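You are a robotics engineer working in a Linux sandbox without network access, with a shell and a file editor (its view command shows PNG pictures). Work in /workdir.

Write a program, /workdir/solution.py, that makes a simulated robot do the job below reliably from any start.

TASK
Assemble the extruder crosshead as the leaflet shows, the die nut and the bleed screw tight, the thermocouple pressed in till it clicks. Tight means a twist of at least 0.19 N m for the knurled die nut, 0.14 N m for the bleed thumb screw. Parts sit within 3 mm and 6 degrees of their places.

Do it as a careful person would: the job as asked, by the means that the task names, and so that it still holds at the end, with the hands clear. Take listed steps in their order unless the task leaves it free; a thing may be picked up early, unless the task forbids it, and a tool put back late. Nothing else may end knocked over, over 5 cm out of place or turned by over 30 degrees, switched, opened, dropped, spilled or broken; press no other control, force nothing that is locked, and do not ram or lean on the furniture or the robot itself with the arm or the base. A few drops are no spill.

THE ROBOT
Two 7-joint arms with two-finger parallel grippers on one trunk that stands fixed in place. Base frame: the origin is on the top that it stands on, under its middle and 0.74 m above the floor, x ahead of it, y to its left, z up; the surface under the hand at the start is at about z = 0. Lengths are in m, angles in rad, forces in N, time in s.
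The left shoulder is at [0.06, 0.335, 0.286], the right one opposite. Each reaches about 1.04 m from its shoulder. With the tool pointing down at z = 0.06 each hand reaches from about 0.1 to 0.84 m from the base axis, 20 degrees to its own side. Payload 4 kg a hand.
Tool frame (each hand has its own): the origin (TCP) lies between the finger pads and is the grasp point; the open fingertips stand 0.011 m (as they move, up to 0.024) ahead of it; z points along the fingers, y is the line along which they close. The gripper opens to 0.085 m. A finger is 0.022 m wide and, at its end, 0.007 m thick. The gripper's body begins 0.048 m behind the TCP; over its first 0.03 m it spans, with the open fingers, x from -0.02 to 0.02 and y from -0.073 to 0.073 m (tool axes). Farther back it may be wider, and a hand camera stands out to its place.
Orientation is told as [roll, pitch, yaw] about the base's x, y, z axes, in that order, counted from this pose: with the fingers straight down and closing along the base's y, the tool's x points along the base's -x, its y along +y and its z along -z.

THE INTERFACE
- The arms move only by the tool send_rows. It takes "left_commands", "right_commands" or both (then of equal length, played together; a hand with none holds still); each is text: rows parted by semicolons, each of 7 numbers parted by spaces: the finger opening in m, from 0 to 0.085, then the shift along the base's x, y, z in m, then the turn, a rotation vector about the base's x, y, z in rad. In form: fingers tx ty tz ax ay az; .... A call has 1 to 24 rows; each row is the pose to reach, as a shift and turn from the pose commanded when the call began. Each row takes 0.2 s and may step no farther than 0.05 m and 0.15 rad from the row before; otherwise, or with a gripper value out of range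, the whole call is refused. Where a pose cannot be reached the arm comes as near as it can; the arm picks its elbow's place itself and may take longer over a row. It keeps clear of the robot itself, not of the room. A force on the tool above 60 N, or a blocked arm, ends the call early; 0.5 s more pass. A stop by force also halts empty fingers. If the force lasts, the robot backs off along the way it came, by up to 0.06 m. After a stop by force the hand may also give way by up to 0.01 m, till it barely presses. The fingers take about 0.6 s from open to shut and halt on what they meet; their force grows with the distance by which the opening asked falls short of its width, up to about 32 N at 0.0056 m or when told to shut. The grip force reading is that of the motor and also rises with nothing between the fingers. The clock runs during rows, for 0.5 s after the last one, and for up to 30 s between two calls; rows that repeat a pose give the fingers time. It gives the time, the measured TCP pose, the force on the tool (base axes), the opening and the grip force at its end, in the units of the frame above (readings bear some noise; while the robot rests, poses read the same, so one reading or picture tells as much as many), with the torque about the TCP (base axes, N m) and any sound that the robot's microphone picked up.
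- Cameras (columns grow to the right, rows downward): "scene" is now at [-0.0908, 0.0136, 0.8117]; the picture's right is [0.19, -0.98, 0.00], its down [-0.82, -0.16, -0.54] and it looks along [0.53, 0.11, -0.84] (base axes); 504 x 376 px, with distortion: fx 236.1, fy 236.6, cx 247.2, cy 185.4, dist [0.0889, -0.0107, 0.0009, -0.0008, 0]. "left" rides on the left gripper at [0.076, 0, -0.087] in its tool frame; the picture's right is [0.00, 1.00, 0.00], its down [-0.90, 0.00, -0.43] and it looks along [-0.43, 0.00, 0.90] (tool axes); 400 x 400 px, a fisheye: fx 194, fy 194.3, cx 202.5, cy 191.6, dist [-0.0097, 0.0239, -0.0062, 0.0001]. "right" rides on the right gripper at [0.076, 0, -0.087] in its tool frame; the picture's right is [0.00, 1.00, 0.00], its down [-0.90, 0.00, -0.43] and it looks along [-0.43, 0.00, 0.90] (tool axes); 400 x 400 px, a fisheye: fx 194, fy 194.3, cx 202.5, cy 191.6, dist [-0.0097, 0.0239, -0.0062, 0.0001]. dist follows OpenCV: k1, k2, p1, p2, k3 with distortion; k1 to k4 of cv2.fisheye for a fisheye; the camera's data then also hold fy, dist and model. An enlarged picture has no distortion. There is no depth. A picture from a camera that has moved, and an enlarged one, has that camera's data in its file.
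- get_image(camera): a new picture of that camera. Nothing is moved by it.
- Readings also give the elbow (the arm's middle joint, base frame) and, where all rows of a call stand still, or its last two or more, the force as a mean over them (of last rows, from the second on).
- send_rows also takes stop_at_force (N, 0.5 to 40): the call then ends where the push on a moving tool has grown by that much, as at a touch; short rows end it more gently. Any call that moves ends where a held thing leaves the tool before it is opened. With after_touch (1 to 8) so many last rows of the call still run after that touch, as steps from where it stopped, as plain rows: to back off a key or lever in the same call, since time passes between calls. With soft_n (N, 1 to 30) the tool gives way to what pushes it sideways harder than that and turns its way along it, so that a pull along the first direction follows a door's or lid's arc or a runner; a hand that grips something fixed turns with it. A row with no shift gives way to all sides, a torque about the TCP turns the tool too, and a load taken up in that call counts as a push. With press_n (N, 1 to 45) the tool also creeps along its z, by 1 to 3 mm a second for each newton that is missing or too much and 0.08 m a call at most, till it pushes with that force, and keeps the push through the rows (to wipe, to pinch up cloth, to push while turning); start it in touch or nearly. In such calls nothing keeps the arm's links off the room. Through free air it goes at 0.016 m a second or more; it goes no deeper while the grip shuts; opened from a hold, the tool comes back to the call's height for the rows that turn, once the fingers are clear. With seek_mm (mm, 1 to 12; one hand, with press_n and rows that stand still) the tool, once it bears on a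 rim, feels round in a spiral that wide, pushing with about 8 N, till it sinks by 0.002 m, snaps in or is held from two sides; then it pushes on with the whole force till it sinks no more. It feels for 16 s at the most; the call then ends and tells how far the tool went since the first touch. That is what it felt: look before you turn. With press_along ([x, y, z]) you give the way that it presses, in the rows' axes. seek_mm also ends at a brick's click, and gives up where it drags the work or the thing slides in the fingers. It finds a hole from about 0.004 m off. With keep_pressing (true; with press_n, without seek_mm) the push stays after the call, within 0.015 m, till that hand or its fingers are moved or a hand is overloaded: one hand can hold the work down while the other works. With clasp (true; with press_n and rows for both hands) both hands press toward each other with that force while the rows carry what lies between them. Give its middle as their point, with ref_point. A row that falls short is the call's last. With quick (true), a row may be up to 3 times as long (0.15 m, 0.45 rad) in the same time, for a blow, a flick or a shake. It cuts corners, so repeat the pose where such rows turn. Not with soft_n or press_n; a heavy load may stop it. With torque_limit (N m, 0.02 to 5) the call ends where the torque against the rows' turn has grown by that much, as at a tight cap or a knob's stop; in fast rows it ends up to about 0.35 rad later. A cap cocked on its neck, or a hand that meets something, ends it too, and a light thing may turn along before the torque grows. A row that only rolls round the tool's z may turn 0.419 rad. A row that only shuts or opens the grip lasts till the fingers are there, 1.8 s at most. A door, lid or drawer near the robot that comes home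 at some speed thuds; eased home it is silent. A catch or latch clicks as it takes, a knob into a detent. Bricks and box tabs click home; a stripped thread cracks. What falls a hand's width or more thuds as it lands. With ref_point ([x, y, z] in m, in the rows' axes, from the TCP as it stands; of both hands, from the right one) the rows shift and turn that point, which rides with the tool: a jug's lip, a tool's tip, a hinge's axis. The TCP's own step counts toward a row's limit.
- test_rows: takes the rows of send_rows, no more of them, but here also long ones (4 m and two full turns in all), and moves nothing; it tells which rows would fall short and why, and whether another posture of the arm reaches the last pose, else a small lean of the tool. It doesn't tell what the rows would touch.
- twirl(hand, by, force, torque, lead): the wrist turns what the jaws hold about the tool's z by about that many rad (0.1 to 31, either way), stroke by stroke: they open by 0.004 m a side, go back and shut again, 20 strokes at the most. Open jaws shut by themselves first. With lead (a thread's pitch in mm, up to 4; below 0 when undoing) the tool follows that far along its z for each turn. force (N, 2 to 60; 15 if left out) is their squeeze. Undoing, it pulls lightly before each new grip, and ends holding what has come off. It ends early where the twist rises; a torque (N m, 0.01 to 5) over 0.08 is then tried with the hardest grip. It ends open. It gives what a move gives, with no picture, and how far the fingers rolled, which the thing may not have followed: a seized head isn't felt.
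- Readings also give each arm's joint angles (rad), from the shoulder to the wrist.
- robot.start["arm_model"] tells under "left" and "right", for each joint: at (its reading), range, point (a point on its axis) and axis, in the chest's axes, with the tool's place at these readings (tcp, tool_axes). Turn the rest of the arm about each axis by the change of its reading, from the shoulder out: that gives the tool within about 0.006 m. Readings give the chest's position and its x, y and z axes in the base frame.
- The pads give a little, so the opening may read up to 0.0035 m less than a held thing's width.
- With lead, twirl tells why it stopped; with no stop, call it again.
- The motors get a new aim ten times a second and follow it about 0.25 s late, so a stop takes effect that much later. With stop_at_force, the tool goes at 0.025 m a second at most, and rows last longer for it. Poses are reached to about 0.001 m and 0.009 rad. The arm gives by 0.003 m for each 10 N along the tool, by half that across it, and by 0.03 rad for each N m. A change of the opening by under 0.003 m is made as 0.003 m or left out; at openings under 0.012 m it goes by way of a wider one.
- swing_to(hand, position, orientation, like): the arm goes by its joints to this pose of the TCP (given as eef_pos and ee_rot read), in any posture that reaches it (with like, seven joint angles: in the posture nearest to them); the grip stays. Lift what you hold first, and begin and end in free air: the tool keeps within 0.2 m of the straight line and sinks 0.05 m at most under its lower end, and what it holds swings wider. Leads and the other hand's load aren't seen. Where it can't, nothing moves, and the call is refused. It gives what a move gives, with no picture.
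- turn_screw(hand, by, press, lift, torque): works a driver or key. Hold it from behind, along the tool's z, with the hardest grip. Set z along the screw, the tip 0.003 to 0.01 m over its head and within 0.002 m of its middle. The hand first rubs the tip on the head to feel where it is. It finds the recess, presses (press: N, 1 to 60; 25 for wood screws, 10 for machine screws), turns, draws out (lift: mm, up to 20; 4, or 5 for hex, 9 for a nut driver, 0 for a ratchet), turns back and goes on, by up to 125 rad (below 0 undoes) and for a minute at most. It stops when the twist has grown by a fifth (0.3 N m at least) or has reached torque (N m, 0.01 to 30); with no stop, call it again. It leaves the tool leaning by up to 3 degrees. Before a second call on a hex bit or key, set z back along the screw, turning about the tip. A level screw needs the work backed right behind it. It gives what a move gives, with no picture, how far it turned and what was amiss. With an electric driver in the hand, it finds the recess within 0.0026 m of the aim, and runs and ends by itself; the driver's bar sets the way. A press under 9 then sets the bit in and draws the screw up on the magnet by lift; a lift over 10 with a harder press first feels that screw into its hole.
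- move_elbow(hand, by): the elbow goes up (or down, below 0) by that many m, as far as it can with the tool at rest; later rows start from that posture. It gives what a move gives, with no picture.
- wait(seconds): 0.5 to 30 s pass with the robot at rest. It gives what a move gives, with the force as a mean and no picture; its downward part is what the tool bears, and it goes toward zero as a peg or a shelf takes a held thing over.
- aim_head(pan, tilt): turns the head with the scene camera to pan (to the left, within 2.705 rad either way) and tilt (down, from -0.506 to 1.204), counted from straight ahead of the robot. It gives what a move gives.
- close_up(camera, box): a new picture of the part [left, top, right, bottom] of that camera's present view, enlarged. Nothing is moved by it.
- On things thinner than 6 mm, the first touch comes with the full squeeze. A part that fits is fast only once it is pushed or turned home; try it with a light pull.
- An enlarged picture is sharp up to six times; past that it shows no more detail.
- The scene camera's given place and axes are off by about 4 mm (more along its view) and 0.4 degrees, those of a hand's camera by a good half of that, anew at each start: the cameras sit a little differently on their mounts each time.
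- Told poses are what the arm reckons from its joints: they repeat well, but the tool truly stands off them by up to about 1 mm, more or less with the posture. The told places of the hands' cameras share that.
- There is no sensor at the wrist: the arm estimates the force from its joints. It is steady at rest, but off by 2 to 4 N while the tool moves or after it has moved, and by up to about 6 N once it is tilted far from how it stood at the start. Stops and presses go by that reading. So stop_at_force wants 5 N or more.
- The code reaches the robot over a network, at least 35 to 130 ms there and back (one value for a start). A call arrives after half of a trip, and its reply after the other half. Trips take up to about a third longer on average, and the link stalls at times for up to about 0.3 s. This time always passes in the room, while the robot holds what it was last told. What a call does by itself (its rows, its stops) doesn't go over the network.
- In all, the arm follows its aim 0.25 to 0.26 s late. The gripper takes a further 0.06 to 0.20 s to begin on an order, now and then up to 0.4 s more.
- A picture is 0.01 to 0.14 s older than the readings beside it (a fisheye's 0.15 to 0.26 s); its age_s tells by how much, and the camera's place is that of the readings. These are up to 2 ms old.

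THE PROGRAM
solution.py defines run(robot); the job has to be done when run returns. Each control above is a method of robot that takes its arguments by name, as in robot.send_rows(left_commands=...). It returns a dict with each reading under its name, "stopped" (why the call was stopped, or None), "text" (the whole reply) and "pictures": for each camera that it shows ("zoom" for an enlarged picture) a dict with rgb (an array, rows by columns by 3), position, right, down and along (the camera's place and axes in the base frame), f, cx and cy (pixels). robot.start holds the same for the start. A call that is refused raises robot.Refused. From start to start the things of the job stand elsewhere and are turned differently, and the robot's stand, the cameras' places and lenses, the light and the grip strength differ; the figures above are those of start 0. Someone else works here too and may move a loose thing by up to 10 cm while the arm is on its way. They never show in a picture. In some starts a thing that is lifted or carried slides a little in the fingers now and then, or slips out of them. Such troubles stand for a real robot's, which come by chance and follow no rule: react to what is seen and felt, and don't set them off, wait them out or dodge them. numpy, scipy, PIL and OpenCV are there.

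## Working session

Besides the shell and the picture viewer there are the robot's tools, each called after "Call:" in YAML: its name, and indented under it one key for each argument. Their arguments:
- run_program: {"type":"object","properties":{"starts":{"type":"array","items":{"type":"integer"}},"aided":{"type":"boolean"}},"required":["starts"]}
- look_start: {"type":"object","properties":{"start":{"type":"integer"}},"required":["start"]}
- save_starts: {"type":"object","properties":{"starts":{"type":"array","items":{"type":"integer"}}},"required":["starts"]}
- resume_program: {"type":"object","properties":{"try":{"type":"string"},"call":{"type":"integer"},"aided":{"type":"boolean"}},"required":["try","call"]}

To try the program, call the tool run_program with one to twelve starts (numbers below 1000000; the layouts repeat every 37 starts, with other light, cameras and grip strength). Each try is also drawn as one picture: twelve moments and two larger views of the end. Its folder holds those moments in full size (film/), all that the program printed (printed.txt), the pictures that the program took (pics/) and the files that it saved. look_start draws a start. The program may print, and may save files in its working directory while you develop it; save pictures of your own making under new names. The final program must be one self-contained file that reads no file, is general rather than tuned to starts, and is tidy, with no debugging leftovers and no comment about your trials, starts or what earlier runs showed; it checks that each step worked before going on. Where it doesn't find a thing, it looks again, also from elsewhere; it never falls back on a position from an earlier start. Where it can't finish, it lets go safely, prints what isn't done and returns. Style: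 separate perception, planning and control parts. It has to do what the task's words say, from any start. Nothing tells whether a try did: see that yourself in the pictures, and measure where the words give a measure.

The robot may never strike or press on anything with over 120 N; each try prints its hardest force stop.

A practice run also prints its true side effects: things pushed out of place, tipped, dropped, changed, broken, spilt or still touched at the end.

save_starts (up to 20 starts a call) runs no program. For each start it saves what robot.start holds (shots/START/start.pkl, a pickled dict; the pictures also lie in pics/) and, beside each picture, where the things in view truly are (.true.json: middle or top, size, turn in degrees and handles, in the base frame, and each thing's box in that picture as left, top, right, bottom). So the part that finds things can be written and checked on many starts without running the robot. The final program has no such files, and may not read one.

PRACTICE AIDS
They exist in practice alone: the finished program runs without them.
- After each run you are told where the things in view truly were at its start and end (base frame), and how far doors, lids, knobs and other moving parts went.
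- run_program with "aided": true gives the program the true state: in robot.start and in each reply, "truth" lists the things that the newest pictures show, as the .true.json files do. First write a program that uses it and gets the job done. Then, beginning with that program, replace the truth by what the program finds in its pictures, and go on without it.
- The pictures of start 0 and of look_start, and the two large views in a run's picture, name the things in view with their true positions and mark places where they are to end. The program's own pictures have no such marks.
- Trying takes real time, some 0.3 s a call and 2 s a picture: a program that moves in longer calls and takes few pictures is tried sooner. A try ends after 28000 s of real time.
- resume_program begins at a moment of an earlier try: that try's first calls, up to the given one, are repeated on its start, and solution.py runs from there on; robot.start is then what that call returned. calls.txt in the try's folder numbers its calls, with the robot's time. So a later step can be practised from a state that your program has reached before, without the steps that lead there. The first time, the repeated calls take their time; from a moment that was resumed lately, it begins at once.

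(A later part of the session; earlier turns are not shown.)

View /workdir/pics/m.png

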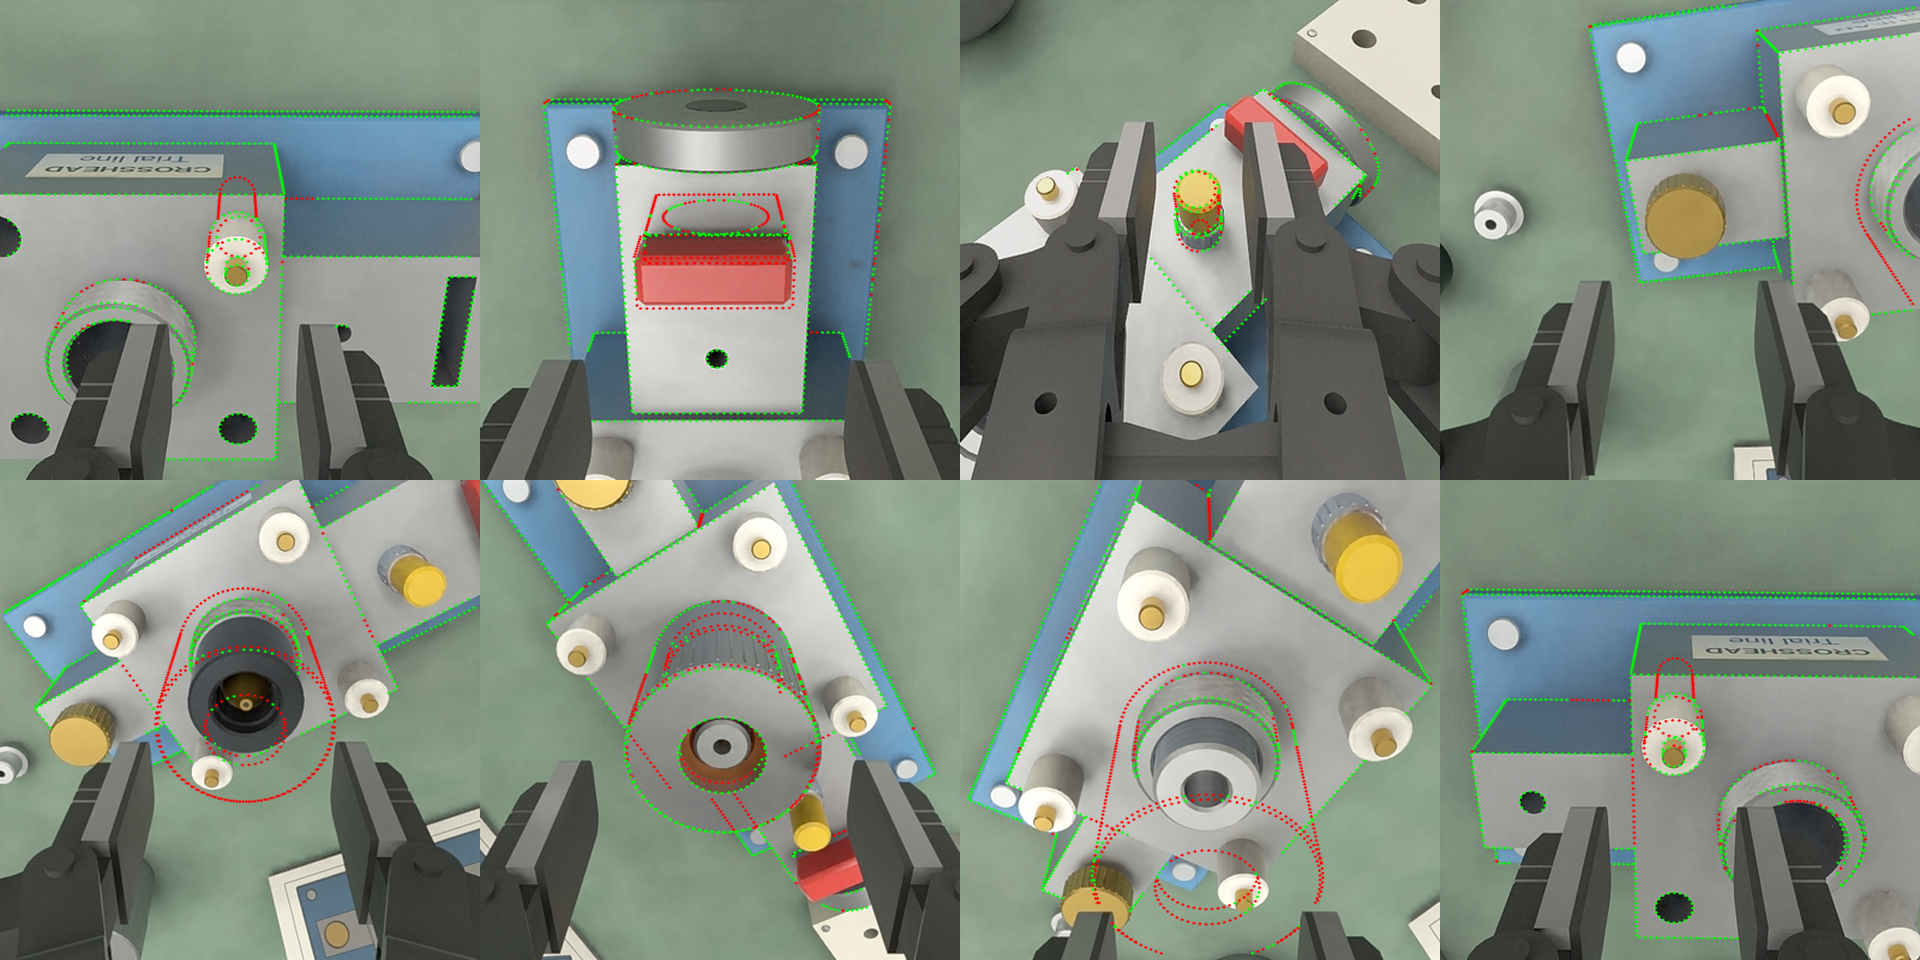

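```bash
cd /workdir; wc -l src/*.py dev/*.py; cat src/p0_base.py src/p1_shapes.py
```

```text
    99 src/p0_base.py
   215 src/p1_shapes.py
   143 src/p1b_models.py
   132 src/p1c_robot.py
   132 src/p2_view.py
   135 src/p3_match.py
    33 src/p4_scene.py
   267 src/p5_plan.py
    74 src/p6_planner.py
    98 src/p7_control.py
    29 dev/ana.py
    21 dev/d9.py
    84 dev/dv.py
    13 dev/e1.py
    58 dev/e2.py
    37 dev/e3.py
    55 dev/kin.py
    66 dev/lib0.py
    30 dev/logx.py
    22 dev/mont.py
    10 dev/t1.py
     8 dev/t2.py
    10 dev/t3.py
    20 dev/t4.py
    13 dev/t5.py
    13 dev/t6.py
    14 dev/t7.py
    34 dev/t8.py
    39 dev/train.py
    60 dev/x1.py
  1964 total
"""Assemble the extruder crosshead as its leaflet shows.

The file has five parts: models (the shapes of the parts, the bench and the robot), perception
(finding and measuring those shapes in pictures), planning (grips, postures and clear paths),
control (guarded moves) and the job itself. Lengths are in m unless a name or note says mm.
"""
from collections import defaultdict
from dataclasses import dataclass, replace
from functools import cached_property, lru_cache
from itertools import product

import cv2
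import numpy as np
from scipy.spatial.transform import Rotation

MM = 0.001
EX, EY, EZ = np.eye(3)
HANDS = ("left", "right")


def other(hand):
    return HANDS[hand == "left"]


class Trouble(Exception):
    """A step did not work; the message says what was seen or felt."""


# ======================================================================================
# Geometry
# ======================================================================================

def dot(a, b):
    return np.einsum("...i,...i", a, b)


def unit(v):
    v = np.asarray(v, float)
    return v / np.maximum(np.sqrt(dot(v, v)), 1e-12)[..., None]


def turn(axis, angle):
    """Rotation matrix about a unit axis, or a stack of them for an array of angles."""
    x, y, z = axis
    cross = np.array([[0, -z, y], [z, 0, -x], [-y, x, 0]])
    angle = np.asarray(angle, float)[..., None, None]
    return np.eye(3) + np.sin(angle) * cross + (1 - np.cos(angle)) * (cross @ cross)


def frame(origin=(0, 0, 0), axes=np.eye(3)):
    """A pose as a 4 by 4 matrix, or a stack of them."""
    pose = np.zeros((*np.broadcast_shapes(np.shape(origin)[:-1], np.shape(axes)[:-2]), 4, 4))
    pose[..., :3, :3], pose[..., :3, 3], pose[..., 3, 3] = axes, origin, 1
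    return pose


def inverse(pose):
    return frame(-pose[:3, 3] @ pose[:3, :3], pose[:3, :3].T)


def placed(pose, points):
    """Points given in a frame, expressed in that frame's parent."""
    if pose.ndim > 2:
        return points @ pose[..., :3, :3].swapaxes(-1, -2) + pose[..., None, :3, 3]
    return np.asarray(points) @ pose[:3, :3].T + pose[:3, 3]


def local(pose, points):
    """Points given in a frame's parent, expressed in that frame."""
    return (np.asarray(points) - pose[:3, 3]) @ pose[:3, :3]


def shifted(pose, shift):
    return frame(pose[..., :3, 3] + shift, pose[..., :3, :3])


def turned(pose, rotation, about):
    return frame(about + rotation @ (pose[:3, 3] - about), rotation @ pose[:3, :3])


def nudged(pose, twist):
    """The pose moved by a small shift and rotation vector, both in its own axes."""
    return pose @ frame(twist[:3], Rotation.from_rotvec(twist[3:]).as_matrix())


def axes_along(z):
    """Some right-handed axes with the given z."""
    z = unit(z)
    x = unit(np.cross(EY if abs(z[1]) < 0.9 else EX, z))
    return np.c_[x, np.cross(z, x), z]


def angle_between(a, b):
    return float(np.arccos(np.clip(unit(a) @ unit(b), -1, 1)))


def level_distance(a, b):
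    return float(np.hypot(a[0] - b[0], a[1] - b[1]))


# ======================================================================================
# Models: solids
# ======================================================================================

MATERIALS = ("steel", "gunmetal", "black", "hole", "ceramic", "brass", "red", "yellow", "copper",
             "blue", "cream", "paper", "wall")


class Block:
    """A box, given by its x, y and z ranges in mm."""

    def __init__(self, x, y, z, material="black", pose=np.eye(4)):
        ranges = np.array([x, y, z], float) * MM
        self.pose = pose @ frame(ranges.mean(1))
        self.half = np.abs(ranges[:, 1] - ranges[:, 0]) / 2
        self.radius = np.linalg.norm(self.half)
        self.material = MATERIALS.index(material)

    def distance(self, points):
        x, y, z = (np.abs(points) - self.half).T
        outside = np.sqrt(np.maximum(x, 0) ** 2 + np.maximum(y, 0) ** 2 + np.maximum(z, 0) ** 2)
        return outside + np.minimum(np.maximum(np.maximum(x, y), z), 0)

    def hit(self, origins, rays):
        """Range, normal and material where each ray first meets the solid (range inf if it misses)."""
        step = 1 / np.where(np.abs(rays) < 1e-12, 1e-12, rays)
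        enter = -origins * step - self.half * np.abs(step)
        near, far = enter.max(1), (enter + 2 * self.half * np.abs(step)).min(1)
        normals = -np.sign(rays) * (enter == near[:, None])
        ranges = np.where((near <= far) & (far > 0), np.maximum(near, 0), np.inf)
        return ranges, normals, np.full(len(rays), self.material)

    def edges(self, eye, spacing):
        """Points on the edges and the edges' directions there."""
        points, directions = [], []
        for along in range(3):
            count = int(2 * self.half[along] / spacing)
            run = (np.arange(count) + 0.5) * 2 / max(count, 1) - 1
            for corner in ((-1, -1), (-1, 1), (1, -1), (1, 1)):
                points.append(np.roll(np.c_[run, np.tile(corner, (count, 1))], along, 1) * self.half)
                directions.append(np.tile(np.eye(3)[along], (count, 1)))
        return np.vstack(points), np.vstack(directions)

    def skin(self, spacing):
        """Points spread over the surface."""
        steps = [np.linspace(-1, 1, int(np.ceil(2 * h / spacing)) + 1) for h in self.half]
        grid = np.stack(np.meshgrid(*steps), -1).reshape(-1, 3)
        return grid[np.abs(grid).max(1) == 1] * self.half


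class Lathed:
    """A solid of revolution about z. Its outline is a list of (r, z) in mm, running outward along
    the underside, up and back in; a material's name in the list holds for the faces after it."""

    def __init__(self, outline, pose=np.eye(4)):
        corners, materials, material = [], [], "black"
        for item in outline:
            if isinstance(item, str):
                material = item
            else:
                corners.append(item)
                materials.append(MATERIALS.index(material))
        corners = np.array(corners, float) * MM
        middle = (corners[:, 1].min() + corners[:, 1].max()) / 2
        self.pose = pose @ frame((0, 0, middle))
        self.corners = corners - (0, middle)
        self.materials = np.array(materials[1:])
        self.runs = np.diff(self.corners, axis=0)
        self.normals = unit(self.runs)[:, ::-1] * (1, -1)
        self.offsets = (self.normals * self.corners[:-1]).sum(1)
        self.radius, self.half = np.linalg.norm(self.corners, axis=1).max(), self.corners.max(0)[[0, 0, 1]]

    def distance(self, points):
        r, z = np.hypot(points[:, 0], points[:, 1]), points[:, 2]
        (r0, z0), (dr, dz) = self.corners[:-1].T[..., None], self.runs.T[..., None]
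        share = np.clip(((r - r0) * dr + (z - z0) * dz) / (dr * dr + dz * dz), 0, 1)
        gap = np.sqrt(((r - r0 - share * dr) ** 2 + (z - z0 - share * dz) ** 2).min(0))
        crossed = ((z0 > z) != (z0 + dz > z)) & (r < r0 + (z - z0) * dr / np.where(dz == 0, 1, dz))
        return np.where(crossed.sum(0) % 2, -gap, gap)

    def hit(self, origins, rays):
        (a, b), (r0, z0), (dr, dz) = self.normals.T, self.corners[:-1].T, self.runs.T
        (ox, oy, oz), (dx, dy, dh) = origins.T[..., None], rays.T[..., None]
        height = self.offsets - b * oz
        qa = a * a * (dx * dx + dy * dy) - (b * dh) ** 2
        qb = a * a * (ox * dx + oy * dy) + b * dh * height
        qc = a * a * (ox * ox + oy * oy) - height ** 2
        root = np.sqrt(np.maximum(qb * qb - qa * qc, 0))
        t = (np.stack([root, -root]) - qb) / np.where(np.abs(qa) < 1e-12, 1e-12, qa)
        r, z = np.hypot(ox + t * dx, oy + t * dy), oz + t * dh
        share = ((r - r0) * dr + (z - z0) * dz) / (dr * dr + dz * dz)
        on_face = (t > 0) & (share >= 0) & (share <= 1) & (np.abs(a * r + b * z - self.offsets) < 1e-6)
        t = np.where(on_face, t, np.inf).min(0)
        face, ranges = t.argmin(1), t.min(1)
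        outward = unit((origins + np.minimum(ranges, 10)[:, None] * rays)[:, :2])
        return ranges, np.c_[outward * a[face, None], b[face]], self.materials[face]

    def edges(self, eye, spacing):
        """Points on the rims and on the outline as seen from the eye, and their directions."""
        points, directions = [], []
        for r, z in np.unique(self.corners[self.corners[:, 0] > 0], axis=0):
            angles = np.linspace(0, 2 * np.pi, max(12, int(2 * np.pi * r / spacing)), endpoint=False)
            points.append(np.c_[r * np.cos(angles), r * np.sin(angles), np.full(len(angles), z)])
            directions.append(np.c_[-np.sin(angles), np.cos(angles), 0 * angles])
        aside, bearing = np.hypot(eye[0], eye[1]), np.arctan2(eye[1], eye[0])
        for start, run, (a, b), offset in zip(self.corners, self.runs, self.normals, self.offsets):
            count = int(np.linalg.norm(run) / spacing)
            if count and a * aside > abs(offset - b * eye[2]):
                r, z = (start + (np.arange(count)[:, None] + 0.5) / count * run).T
                for angle in bearing + np.arccos((offset - b * eye[2]) / (a * aside)) * np.array([-1, 1]):
                    side = np.array([np.cos(angle), np.sin(angle), 0])
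                    points.append(r[:, None] * side + z[:, None] * EZ)
                    directions.append(np.tile(unit(run[0] * side + run[1] * EZ), (count, 1)))
        return np.vstack(points), np.vstack(directions)

    def skin(self, spacing):
        rings = [start + share * run for start, run in zip(self.corners, self.runs)
                 for share in np.linspace(0, 1, int(np.ceil(np.linalg.norm(run) / spacing)), endpoint=False)]
        return np.array([(r * np.cos(angle), r * np.sin(angle), z) for r, z in rings
                         for angle in np.linspace(0, 2 * np.pi, max(6, int(7 * r / spacing)), endpoint=False)])


def rod(radius, bottom, top, material="black", at=(0, 0, 0), axes=np.eye(3)):
    """A plain cylinder, in mm."""
    outline = [material, (0, bottom), (radius, bottom), (radius, top), (0, top)]
    return Lathed(outline, frame(np.array(at) * MM, axes))


def spot(radius, at, material="hole", axes=np.eye(3)):
    """A round mark on a face, such as the mouth of a hole, in mm."""
    return Lathed([material, (radius, 0.02), (0, 0.02)], frame(np.array(at) * MM, axes))


class Shape:
    """A rigid union of solids. A backdrop is a shape of one plain colour, against which others show."""

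    def __init__(self, *solids, backdrop=False):
        self.solids, self.backdrop = solids, backdrop
        middles = np.array([solid.pose[:3, 3] for solid in solids])
        self.middle = (middles.min(0) + middles.max(0)) / 2
        self.radius = max(np.linalg.norm(m - self.middle) + solid.radius for m, solid in zip(middles, solids))

    def hit(self, origins, rays):
        origins = np.broadcast_to(origins, rays.shape)
        ranges, normals, materials = np.full(len(rays), np.inf), np.zeros_like(rays), np.full(len(rays), -1)
        for solid in self.solids:
            toward = solid.pose[:3, 3] - origins
            near = np.flatnonzero(dot(toward, toward) - dot(toward, rays) ** 2 < solid.radius ** 2)
            if len(near):
                t, normal, material = solid.hit(local(solid.pose, origins[near]), rays[near] @ solid.pose[:3, :3])
                first = t < ranges[near]
                near = near[first]
                ranges[near], materials[near] = t[first], material[first]
                normals[near] = normal[first] @ solid.pose[:3, :3].T
        return ranges, normals, materials

    def edges(self, eye, spacing):
        found = [(solid.pose, *solid.edges(local(solid.pose, eye), spacing)) for solid in self.solids]
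        return (np.vstack([placed(pose, points) for pose, points, _ in found]),
                np.vstack([directions @ pose[:3, :3].T for pose, _, directions in found]))

    @lru_cache(maxsize=None)
    def skin(self, spacing):
        return np.vstack([placed(solid.pose, solid.skin(spacing)) for solid in self.solids])


@dataclass(eq=False)
class Body:
    """A shape somewhere in the base frame."""
    shape: Shape
    pose: np.ndarray

    @property
    def middle(self):
        return placed(self.pose, self.shape.middle)

    def moved(self, pose):
        return replace(self, pose=pose)

    def hit(self, eye, rays):
        """Range, normal and material where each ray from the eye meets the body."""
        ranges, normals, materials = self.shape.hit(local(self.pose, eye), rays @ self.pose[:3, :3])
        return ranges, normals @ self.pose[:3, :3].T, materials

    def hides(self, points, eye):
        """Whether the body stands between each point and the eye."""
        points, eye = local(self.pose, points), local(self.pose, eye)
        rays = unit(eye - points)
        return self.shape.hit(points + 0.4 * MM * rays, rays)[0] < np.linalg.norm(eye - points, axis=1) - 0.02


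class Obstacles:
    """Bodies, each grown by a margin, set up for asking how far many points are from all of them."""

    def __init__(self, bodies, margins=0.0):
        self.solids = [(solid, body.pose @ solid.pose, margin)
                       for body, margin in zip(bodies, np.broadcast_to(margins, len(bodies)))
                       for solid in body.shape.solids if solid.half.min() > 0.1 * MM]
        self.middles = np.array([pose[:3, 3] for _, pose, _ in self.solids])
        self.halves = np.array([np.abs(pose[:3, :3]) @ solid.half + margin for solid, pose, margin in self.solids])

    def distance(self, points, within):
        """Signed distances, capped at `within`."""
        flat = points.reshape(-1, 3)
        columns, gaps = np.ascontiguousarray(flat.T), np.full(len(flat), float(within))
        lows, highs = self.middles - self.halves - within, self.middles + self.halves + within
        around = (lows < columns.max(1, initial=-np.inf)) & (highs > columns.min(1, initial=np.inf))
        for k in np.flatnonzero(around.all(1)):
            near = np.flatnonzero((columns[2] < highs[k, 2]) & (columns[1] > lows[k, 1]) & (columns[1] < highs[k, 1])
                                  & (columns[2] > lows[k, 2]) & (columns[0] > lows[k, 0]) & (columns[0] < highs[k, 0]))
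            if len(near):
                solid, pose, margin = self.solids[k]
                gaps[near] = np.minimum(gaps[near], solid.distance(local(pose, flat[near])) - margin)
        return gaps.reshape(points.shape[:-1])
```

```bash
cd /workdir; cat src/p1b_models.py src/p1c_robot.py
```

```text
# ======================================================================================
# Models: the parts and the bench (sizes in mm)
# ======================================================================================

ALONG_X = turn(EY, np.pi / 2)
HEATER_HOLES = [(x, y) for x in (-35, 35) for y in (-35, 35)]

# The crosshead's frame lies on the bench under its bore: x toward the bleed block, y to the wall.
CROSSHEAD = Shape(
    Block((-135, 112), (-58, 58), (0, 8.3), "blue"),
    Block((-48, 48), (-48, 48), (8.3, 66), "steel"),
    Block((-128, -48), (-27, 27), (8.3, 62), "steel"),
    Block((48, 100), (-18, 18), (8.3, 56), "steel"),
    rod(29.5, -140, -128, "steel", (0, 0, 40.3), ALONG_X),
    Lathed(["steel", (0, 66), (21.25, 66), (21.25, 81), (20.2, 82), (16.3, 82), (15.4, 80.5), "hole", (0, 80.5)]),
    *(spot(6.35, (x, y, 66)) for x, y in HEATER_HOLES),
    spot(3.1, (-68, 0, 62)),
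    spot(4.2, (82, 0, 56)),
    Block((-108.35, -99.65), (-20.3, 20.3), (62, 62.02), "hole"))

RACK = Shape(
    Block((-96, 96), (-52, 52), (0, 24), "cream"),
    *(spot(6.35, (x, -24, 24)) for x in (-72, -24, 24, 72)),
    spot(4.2, (72, 24, 24)), spot(6.2, (24, 24, 24)), spot(3.1, (-24, 24, 24)),
    Block((-76.35, -67.65), (3.7, 44.3), (24, 24.02), "hole"), backdrop=True)
RACK_PLACE = frame((-0.285, -0.006, 0))

MAT = Block((-655, 645), (-350, 500), (-30, 0))
WALL = Shape(Block((-1500, 1500), (490, 600), (0, 540), "wall"),
             *(Block((side * 640, side * 730), (370, 520), (0, 900), "wall") for side in (-1, 1)), backdrop=True)

LEAFLET = Shape(
    Block((-210.5, 210.5), (0, 1.5), (0, 305), "paper", frame((0, -0.096, 0), turn(EX, -0.52))),
    Block((-210.5, 210.5), (-94, 96), (0, 2), "paper"))


@dataclass(eq=False)
class Kind:
    """A kind of part. Its frame is at the middle of its underside, z up as it is fitted."""
    name: str
    shape: Shape
    count: int
    tilts: tuple        # tilts of its axis, in degrees, at which it can rest on the bench
    widths: tuple       # (width along y, lowest z, highest z) of each stretch that the pads can grip
    depths: tuple = ()  # the same along x, for a part that is not round

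    @property
    def round(self):
        return not self.depths

    @cached_property
    def height(self):
        return self.shape.skin(2 * MM)[:, 2].max()

    @lru_cache(maxsize=None)
    def rests(self):
        """Its poses at rest on the bench, with its middle over the origin."""
        turns = [turn(EY, np.radians(tilt)) for tilt in self.tilts]
        if not self.round:
            turns.append(turn(EY, np.pi / 2) @ turn(EZ, np.pi / 2))
        return [frame((*(-R[:2, 2] * self.height / 2), -(self.shape.skin(2 * MM) @ R[2]).min()), R) for R in turns]

    def steady_rests(self):
        """The rests in which it is safe to set it down: on a broad end or on its side."""
        def steady(rest):
            points = placed(rest, self.shape.skin(2 * MM))
            return np.linalg.norm(points[points[:, 2] < 0.3 * MM, :2], axis=1).max() > 4 * MM
        return [rest for rest in self.rests() if steady(rest)]


HEATER = Kind("cartridge heater", Shape(Lathed([
    "steel", (0, 0), (5, 0), (6, 1), (6, 41), "ceramic", (8, 41), (8, 61), (3, 61), "brass", (3, 66), (0, 66)])),
    4, (0, 87), ((12, 1, 41), (16.7, 41, 61)))
SLIDE = Kind("screen slide", Shape(
    Block((-4, 4), (-20, 20), (0, 47), "steel"), Block((-7, 7), (-20, 20), (47, 63), "red"),
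    spot(16, (4, 0, 22), "brass", ALONG_X), spot(16, (-4, 0, 22), "brass", ALONG_X.T)),
    1, (0, 86, 180), ((40, 0, 63),), ((8, 0, 47), (14.1, 47, 63)))
THERMOCOUPLE = Kind("thermocouple", Shape(Lathed([
    "steel", (0, 0), (2, 0), (2.8, 1), (2.8, 16), (7, 16), (7.8, 17), (7.8, 31), (6.8, 32),
    "yellow", (6.8, 51), (5.8, 52), (0, 52)])),
    1, (0, 93, 180), ((15.6, 16, 32), (13.6, 32, 52)))
SCREW = Kind("bleed screw", Shape(Lathed([
    "brass", (0, 0), (3, 0), (3.9, 1), (3.9, 13), (7, 13), (7, 18), (12.5, 18), (12.5, 30.5), (12, 31), (0, 31)])),
    1, (0, 65, 90, 180), ((7.8, 1, 13), (14, 13, 18), (25.5, 18, 31)))
CARTRIDGE = Kind("flow cartridge", Shape(Lathed([
    "steel", (0, 0), (14, 0), (15, 1), (15, 8), "black", (15, 10), "steel", (15, 22), "black", (15, 31),
    "steel", (15, 67), (14, 68), (7.3, 68), (6.2, 67), "hole", (0, 67)])),
    1, (0, 90, 180), ((30, 0, 68),))
TIP = Kind("guide tip", Shape(Lathed([
    "brass", (0, 0), (4.8, 0), (5.8, 1), (5.8, 19), (7.9, 19), (7.9, 28), (2.2, 41), (0, 41)])),
    1, (0, 88), ((11.6, 1, 19), (15.8, 19, 28)))
CUP = Kind("die cup", Shape(Lathed([
    "black", (9, 14), (15.3, 14), (15.3, 1), (16.3, 0), (19, 0), (19, 33.3), (18.3, 34), (11.6, 34), (10.9, 33.3),
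    (10.9, 30), (9, 30), (9, 14)])),
    1, (0, 90, 180), ((38.1, 0, 34),))
DIE = Kind("extrusion die", Shape(Lathed([
    "steel", (2.5, 6), (6, 0), (10.6, 0), (10.6, 6), (8, 6), (8, 17), (7, 18), (2.5, 18), "hole", (2.5, 6)])),
    1, (0, 103, 180), ((21.6, 0, 6), (16, 6, 17)))
RING = Kind("thrust ring", Shape(Lathed([
    "copper", (8.4, 0.7), (9.1, 0), (17.2, 0), (18, 0.8), (18, 8.2), (17.2, 9), (9.1, 9), (8.4, 8.3), (8.4, 0.7)])),
    1, (0, 90), ((36, 0, 9),))
NUT = Kind("die nut", Shape(Lathed([
    "hole", (12, 58), (22, 58), (22, 0), "gunmetal", (25.5, 0), (26.5, 1), (26.5, 62.3), (25.8, 63), (12, 63), (12, 58)])),
    1, (0, 90, 180), ((53.9, 0, 63),))
KINDS = (HEATER, SLIDE, THERMOCOUPLE, SCREW, CARTRIDGE, TIP, CUP, DIE, RING, NUT)


@dataclass(eq=False)
class Part(Body):
    kind: Kind
    score: float = 0.0

    @property
    def axis(self):
        return self.pose[:3, 2]


@dataclass(eq=False)
class Seat:
    """Where a part belongs on the crosshead (mm)."""
    kind: Kind
    place: tuple        # of the part's underside, when it is home
    mouth: float        # how far above that it first meets its hole's rim
    clear: float        # how far above that it is clear of all that it goes over
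    twist: float = 0.0  # N m to which it is screwed tight
    lead: float = 0.0   # of its thread

    def pose(self, crosshead):
        return shifted(crosshead.pose, crosshead.pose[:3, :3] @ self.place * MM)


# The steps, in the leaflet's order.
SEATS = (*(Seat(HEATER, (x, y, 26), 40, 40) for x, y in HEATER_HOLES),
         Seat(SLIDE, (-104, 0, 22), 40, 40),
         Seat(THERMOCOUPLE, (-68, 0, 44), 18, 18),
         Seat(SCREW, (82, 0, 43), 13, 13, twist=0.19, lead=1.35),
         Seat(CARTRIDGE, (0, 0, 26), 56, 56),
         Seat(TIP, (0, 0, 74.5), 19.5, 19.5),
         Seat(CUP, (0, 0, 82), 12, 34),
         Seat(DIE, (0, 0, 110), 6, 6),
         Seat(RING, (0, 0, 116), 12, 12),
         Seat(NUT, (0, 0, 69), 13, 59, twist=0.25, lead=2))


# ======================================================================================
# Models: the robot (sizes in mm)
# ======================================================================================

FINGERS_DOWN = np.diag([-1.0, 1.0, -1.0])
HAND_CAMERA = frame((0.076, 0, -0.087), np.c_[EY, (-0.902, 0, -0.432), (-0.432, 0, 0.902)])
PAD_LENGTH, PAD_WIDTH, WIDEST = 37.5 * MM, 22 * MM, 85 * MM

TRUNK = Body(Shape(
    rod(50, 0, 42),
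    Block((-45, 40), (-34, 34), (42, 90)),
    Block((-45, 72), (-33, 33), (88, 104)),
    Block((-30, 16), (-22, 22), (0, 640), pose=frame((0, 0, 0.1), turn(EY, -0.19)))), np.eye(4))


def tip_reach(width):
    """How far the fingertips stand ahead of the TCP at an opening."""
    return np.sqrt((57 * MM) ** 2 - (width / 2 - 5.2 * MM) ** 2) - 32.7 * MM


@lru_cache(maxsize=None)
def hand_shape(opening_mm):
    """The gripper with its camera, in the tool frame."""
    half, tip = opening_mm / 2, tip_reach(opening_mm * MM) / MM
    link = np.array([0, 54 - half - 16, -80 - tip + 44])
    lean = frame(np.array([0, half + 16, tip - 44]) * MM, turn(EX, np.arctan2(-link[1], link[2])))
    fingers = [solid for side in (frame(), frame(axes=turn(EZ, np.pi))) for solid in (
        Block((-11, 11), (half, half + 6.5), (tip - 37.5, tip), pose=side),
        Block((-11, 11), (half + 6.5, half + 14), (tip - 44, tip - 6), pose=side),
        Block((-18, 18), (-14, 14), (-2, np.linalg.norm(link) + 12), pose=side @ lean))]
    return Shape(*fingers, Block((-20, 20), (-42, 42), (-100, -48)), rod(38, -200, -100),
                 Block((-56, -30), (-17, 17), (-122, -84)), Block((36, 100), (-14, 14), (-120, -90)),
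                 Block((0, 80), (-45, 45), (-175, -133)))


@lru_cache(maxsize=None)
def hand_points(opening_mm):
    """Points on the gripper's surface, closest together on the fingers."""
    return np.vstack([placed(solid.pose, solid.skin(8 * MM if k in (0, 1, 3, 4) else 19 * MM))
                      for k, solid in enumerate(hand_shape(opening_mm).solids)])


class Arm:
    """The kinematics of one arm, and its links as chains of balls."""
    # Each ball: the two points of the chain that it lies between, how far along, and its radius.
    BALLS = ([(1, 3, share, 0.058) for share in (0.15, 0.3, 0.45, 0.6, 0.75, 0.88)] + [(3, 5, 0, 0.072)]
             + [(3, 5, share, 0.05) for share in (0.2, 0.4, 0.6, 0.8)] + [(5, 7, 0, 0.06), (5, 7, 0.17, 0.05),
                                                                           (5, 7, 0.33, 0.042)])
    RADII = np.array([ball[3] for ball in BALLS])
    SWIVELS = np.radians([0, -20, 20, -40, 40, -60, 60, -80, 80])

    def __init__(self, model, chest):
        self.low, self.high = np.array(model["range"]).T
        points = np.array([*model["point"], model["tcp"]]) + chest
        axes, tool = np.array(model["axis"]), np.array(model["tool_axes"]).T
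        for j in range(6, -1, -1):
            back = turn(unit(axes[j]), -model["at"][j])
            points[j + 1:] = points[j] + (points[j + 1:] - points[j]) @ back.T
            axes[j + 1:], tool = axes[j + 1:] @ back.T, back @ tool
        self.points, self.axes, self.tool = points, np.round(axes), tool
        self.shoulder = np.array([*points[0, :2], points[1, 2]])
        self.upper, self.fore, self.hand = np.diff(points[[1, 3, 5, 7], 2])
        self.column = Body(Shape(rod(48, 0, 160), rod(64, 160, 345)), frame(self.shoulder * (1, 1, 0)))

    def forward(self, joints):
        """For each posture: the joints' places followed by the TCP's, the tool's axes, the joints' axes."""
        joints = np.atleast_2d(joints)
        rotation = np.tile(np.eye(3), (len(joints), 1, 1))
        chain, axes = np.tile(self.points, (len(joints), 1, 1)), np.empty((len(joints), 7, 3))
        for j in range(7):
            axes[:, j] = rotation @ self.axes[j]
            rotation = rotation @ turn(self.axes[j], joints[:, j])
            chain[:, j + 1] = chain[:, j] + rotation @ (self.points[j + 1] - self.points[j])
        return chain, rotation @ self.tool, axes

    def tool_pose(self, joints):
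        chain, rotation, _ = self.forward(joints)
        return frame(chain[0, 7], rotation[0])

    def balls(self, chain):
        return np.stack([chain[:, a] + share * (chain[:, b] - chain[:, a]) for a, b, share, _ in self.BALLS], 1)

    def bodies(self, joints, opening):
        """The whole arm as an obstacle."""
        chain, rotation, _ = self.forward(joints)
        ends = (self.shoulder, chain[0, 3], chain[0, 5], chain[0, 5] + 0.12 * rotation[0, :, 2])
        links = [rod(radius, -50, np.linalg.norm(b - a) / MM + over, at=a / MM, axes=axes_along(b - a))
                 for a, b, radius, over in zip(ends, ends[1:], (60, 56, 48), (55, 45, 0))]
        return [self.column, Body(Shape(*links), np.eye(4)),
                Body(hand_shape(round(opening / MM)), frame(chain[0, 7], rotation[0]))]

    def follow(self, joints, poses, steps=5):
        """The postures that the given ones slide into to reach the poses, and whether each got there."""
        joints = np.array(np.atleast_2d(joints), float)
        for _ in range(steps):
            chain, rotation, axes = self.forward(joints)
            error = np.c_[poses[..., :3, 3] - chain[:, 7],
                          Rotation.from_matrix(poses[..., :3, :3] @ rotation.transpose(0, 2, 1)).as_rotvec()]
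            slopes = np.concatenate([np.cross(axes, chain[:, 7:] - chain[:, :7]), axes], 2)
            damped = slopes.transpose(0, 2, 1) @ slopes + 1e-5 * np.eye(6)
            step = (slopes @ np.linalg.solve(damped, error[..., None]))[..., 0]
            joints += step / np.maximum(1, np.abs(step).max(1) / 0.4)[:, None]
        return joints, (np.linalg.norm(error, axis=1) < 0.002) & self.comfortable(joints)

    def comfortable(self, joints):
        """Whether each posture keeps off the joints' limits and off a straight elbow."""
        return ((joints > self.low + 0.09) & (joints < self.high - 0.09)).all(-1) & (joints[..., 3] > 0.3)

    def postures(self, poses):
        """Postures that nearly reach a stack of poses, with the elbow swivelled out of its highest
        place by various angles. Returns each one's pose number, joints and swivel."""
        number, swivel = (grid.ravel() for grid in np.meshgrid(np.arange(len(poses)), self.SWIVELS))
        span = poses[number, :3, 3] - self.hand * poses[number, :3, 2] - self.shoulder
        cosine = ((span * span).sum(1) - self.upper ** 2 - self.fore ** 2) / (2 * self.upper * self.fore)
        bend, span = np.arccos(np.clip(cosine, -1, 1)), unit(span)
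        up = unit(EZ - span * span[:, 2:])
        out = np.cos(swivel)[:, None] * up + np.sin(swivel)[:, None] * np.cross(span, up)
        lift = np.arctan2(self.fore * np.sin(bend), self.upper + self.fore * cosine)[:, None]
        z, y = np.cos(lift) * span + np.sin(lift) * out, np.cross(out, span)
        upper = np.stack([np.cross(y, z), y, z], 2)
        wrist = (upper @ turn(EY, bend)).transpose(0, 2, 1) @ poses[number, :3, :3] @ self.tool.T

        def euler(m, s):
            return np.c_[np.arctan2(s * m[:, 1, 2], s * m[:, 0, 2]), s * np.arccos(np.clip(m[:, 2, 2], -1, 1)),
                         np.arctan2(s * m[:, 2, 1], -s * m[:, 2, 0])]

        joints = np.vstack([np.c_[euler(upper, s), bend, euler(wrist, t)]
                            for s in (1, -1) for t in (1, -1)]) * self.axes.sum(1)
        keep = self.comfortable(joints)
        return np.tile(number, 4)[keep], joints[keep], np.tile(swivel, 4)[keep]
```

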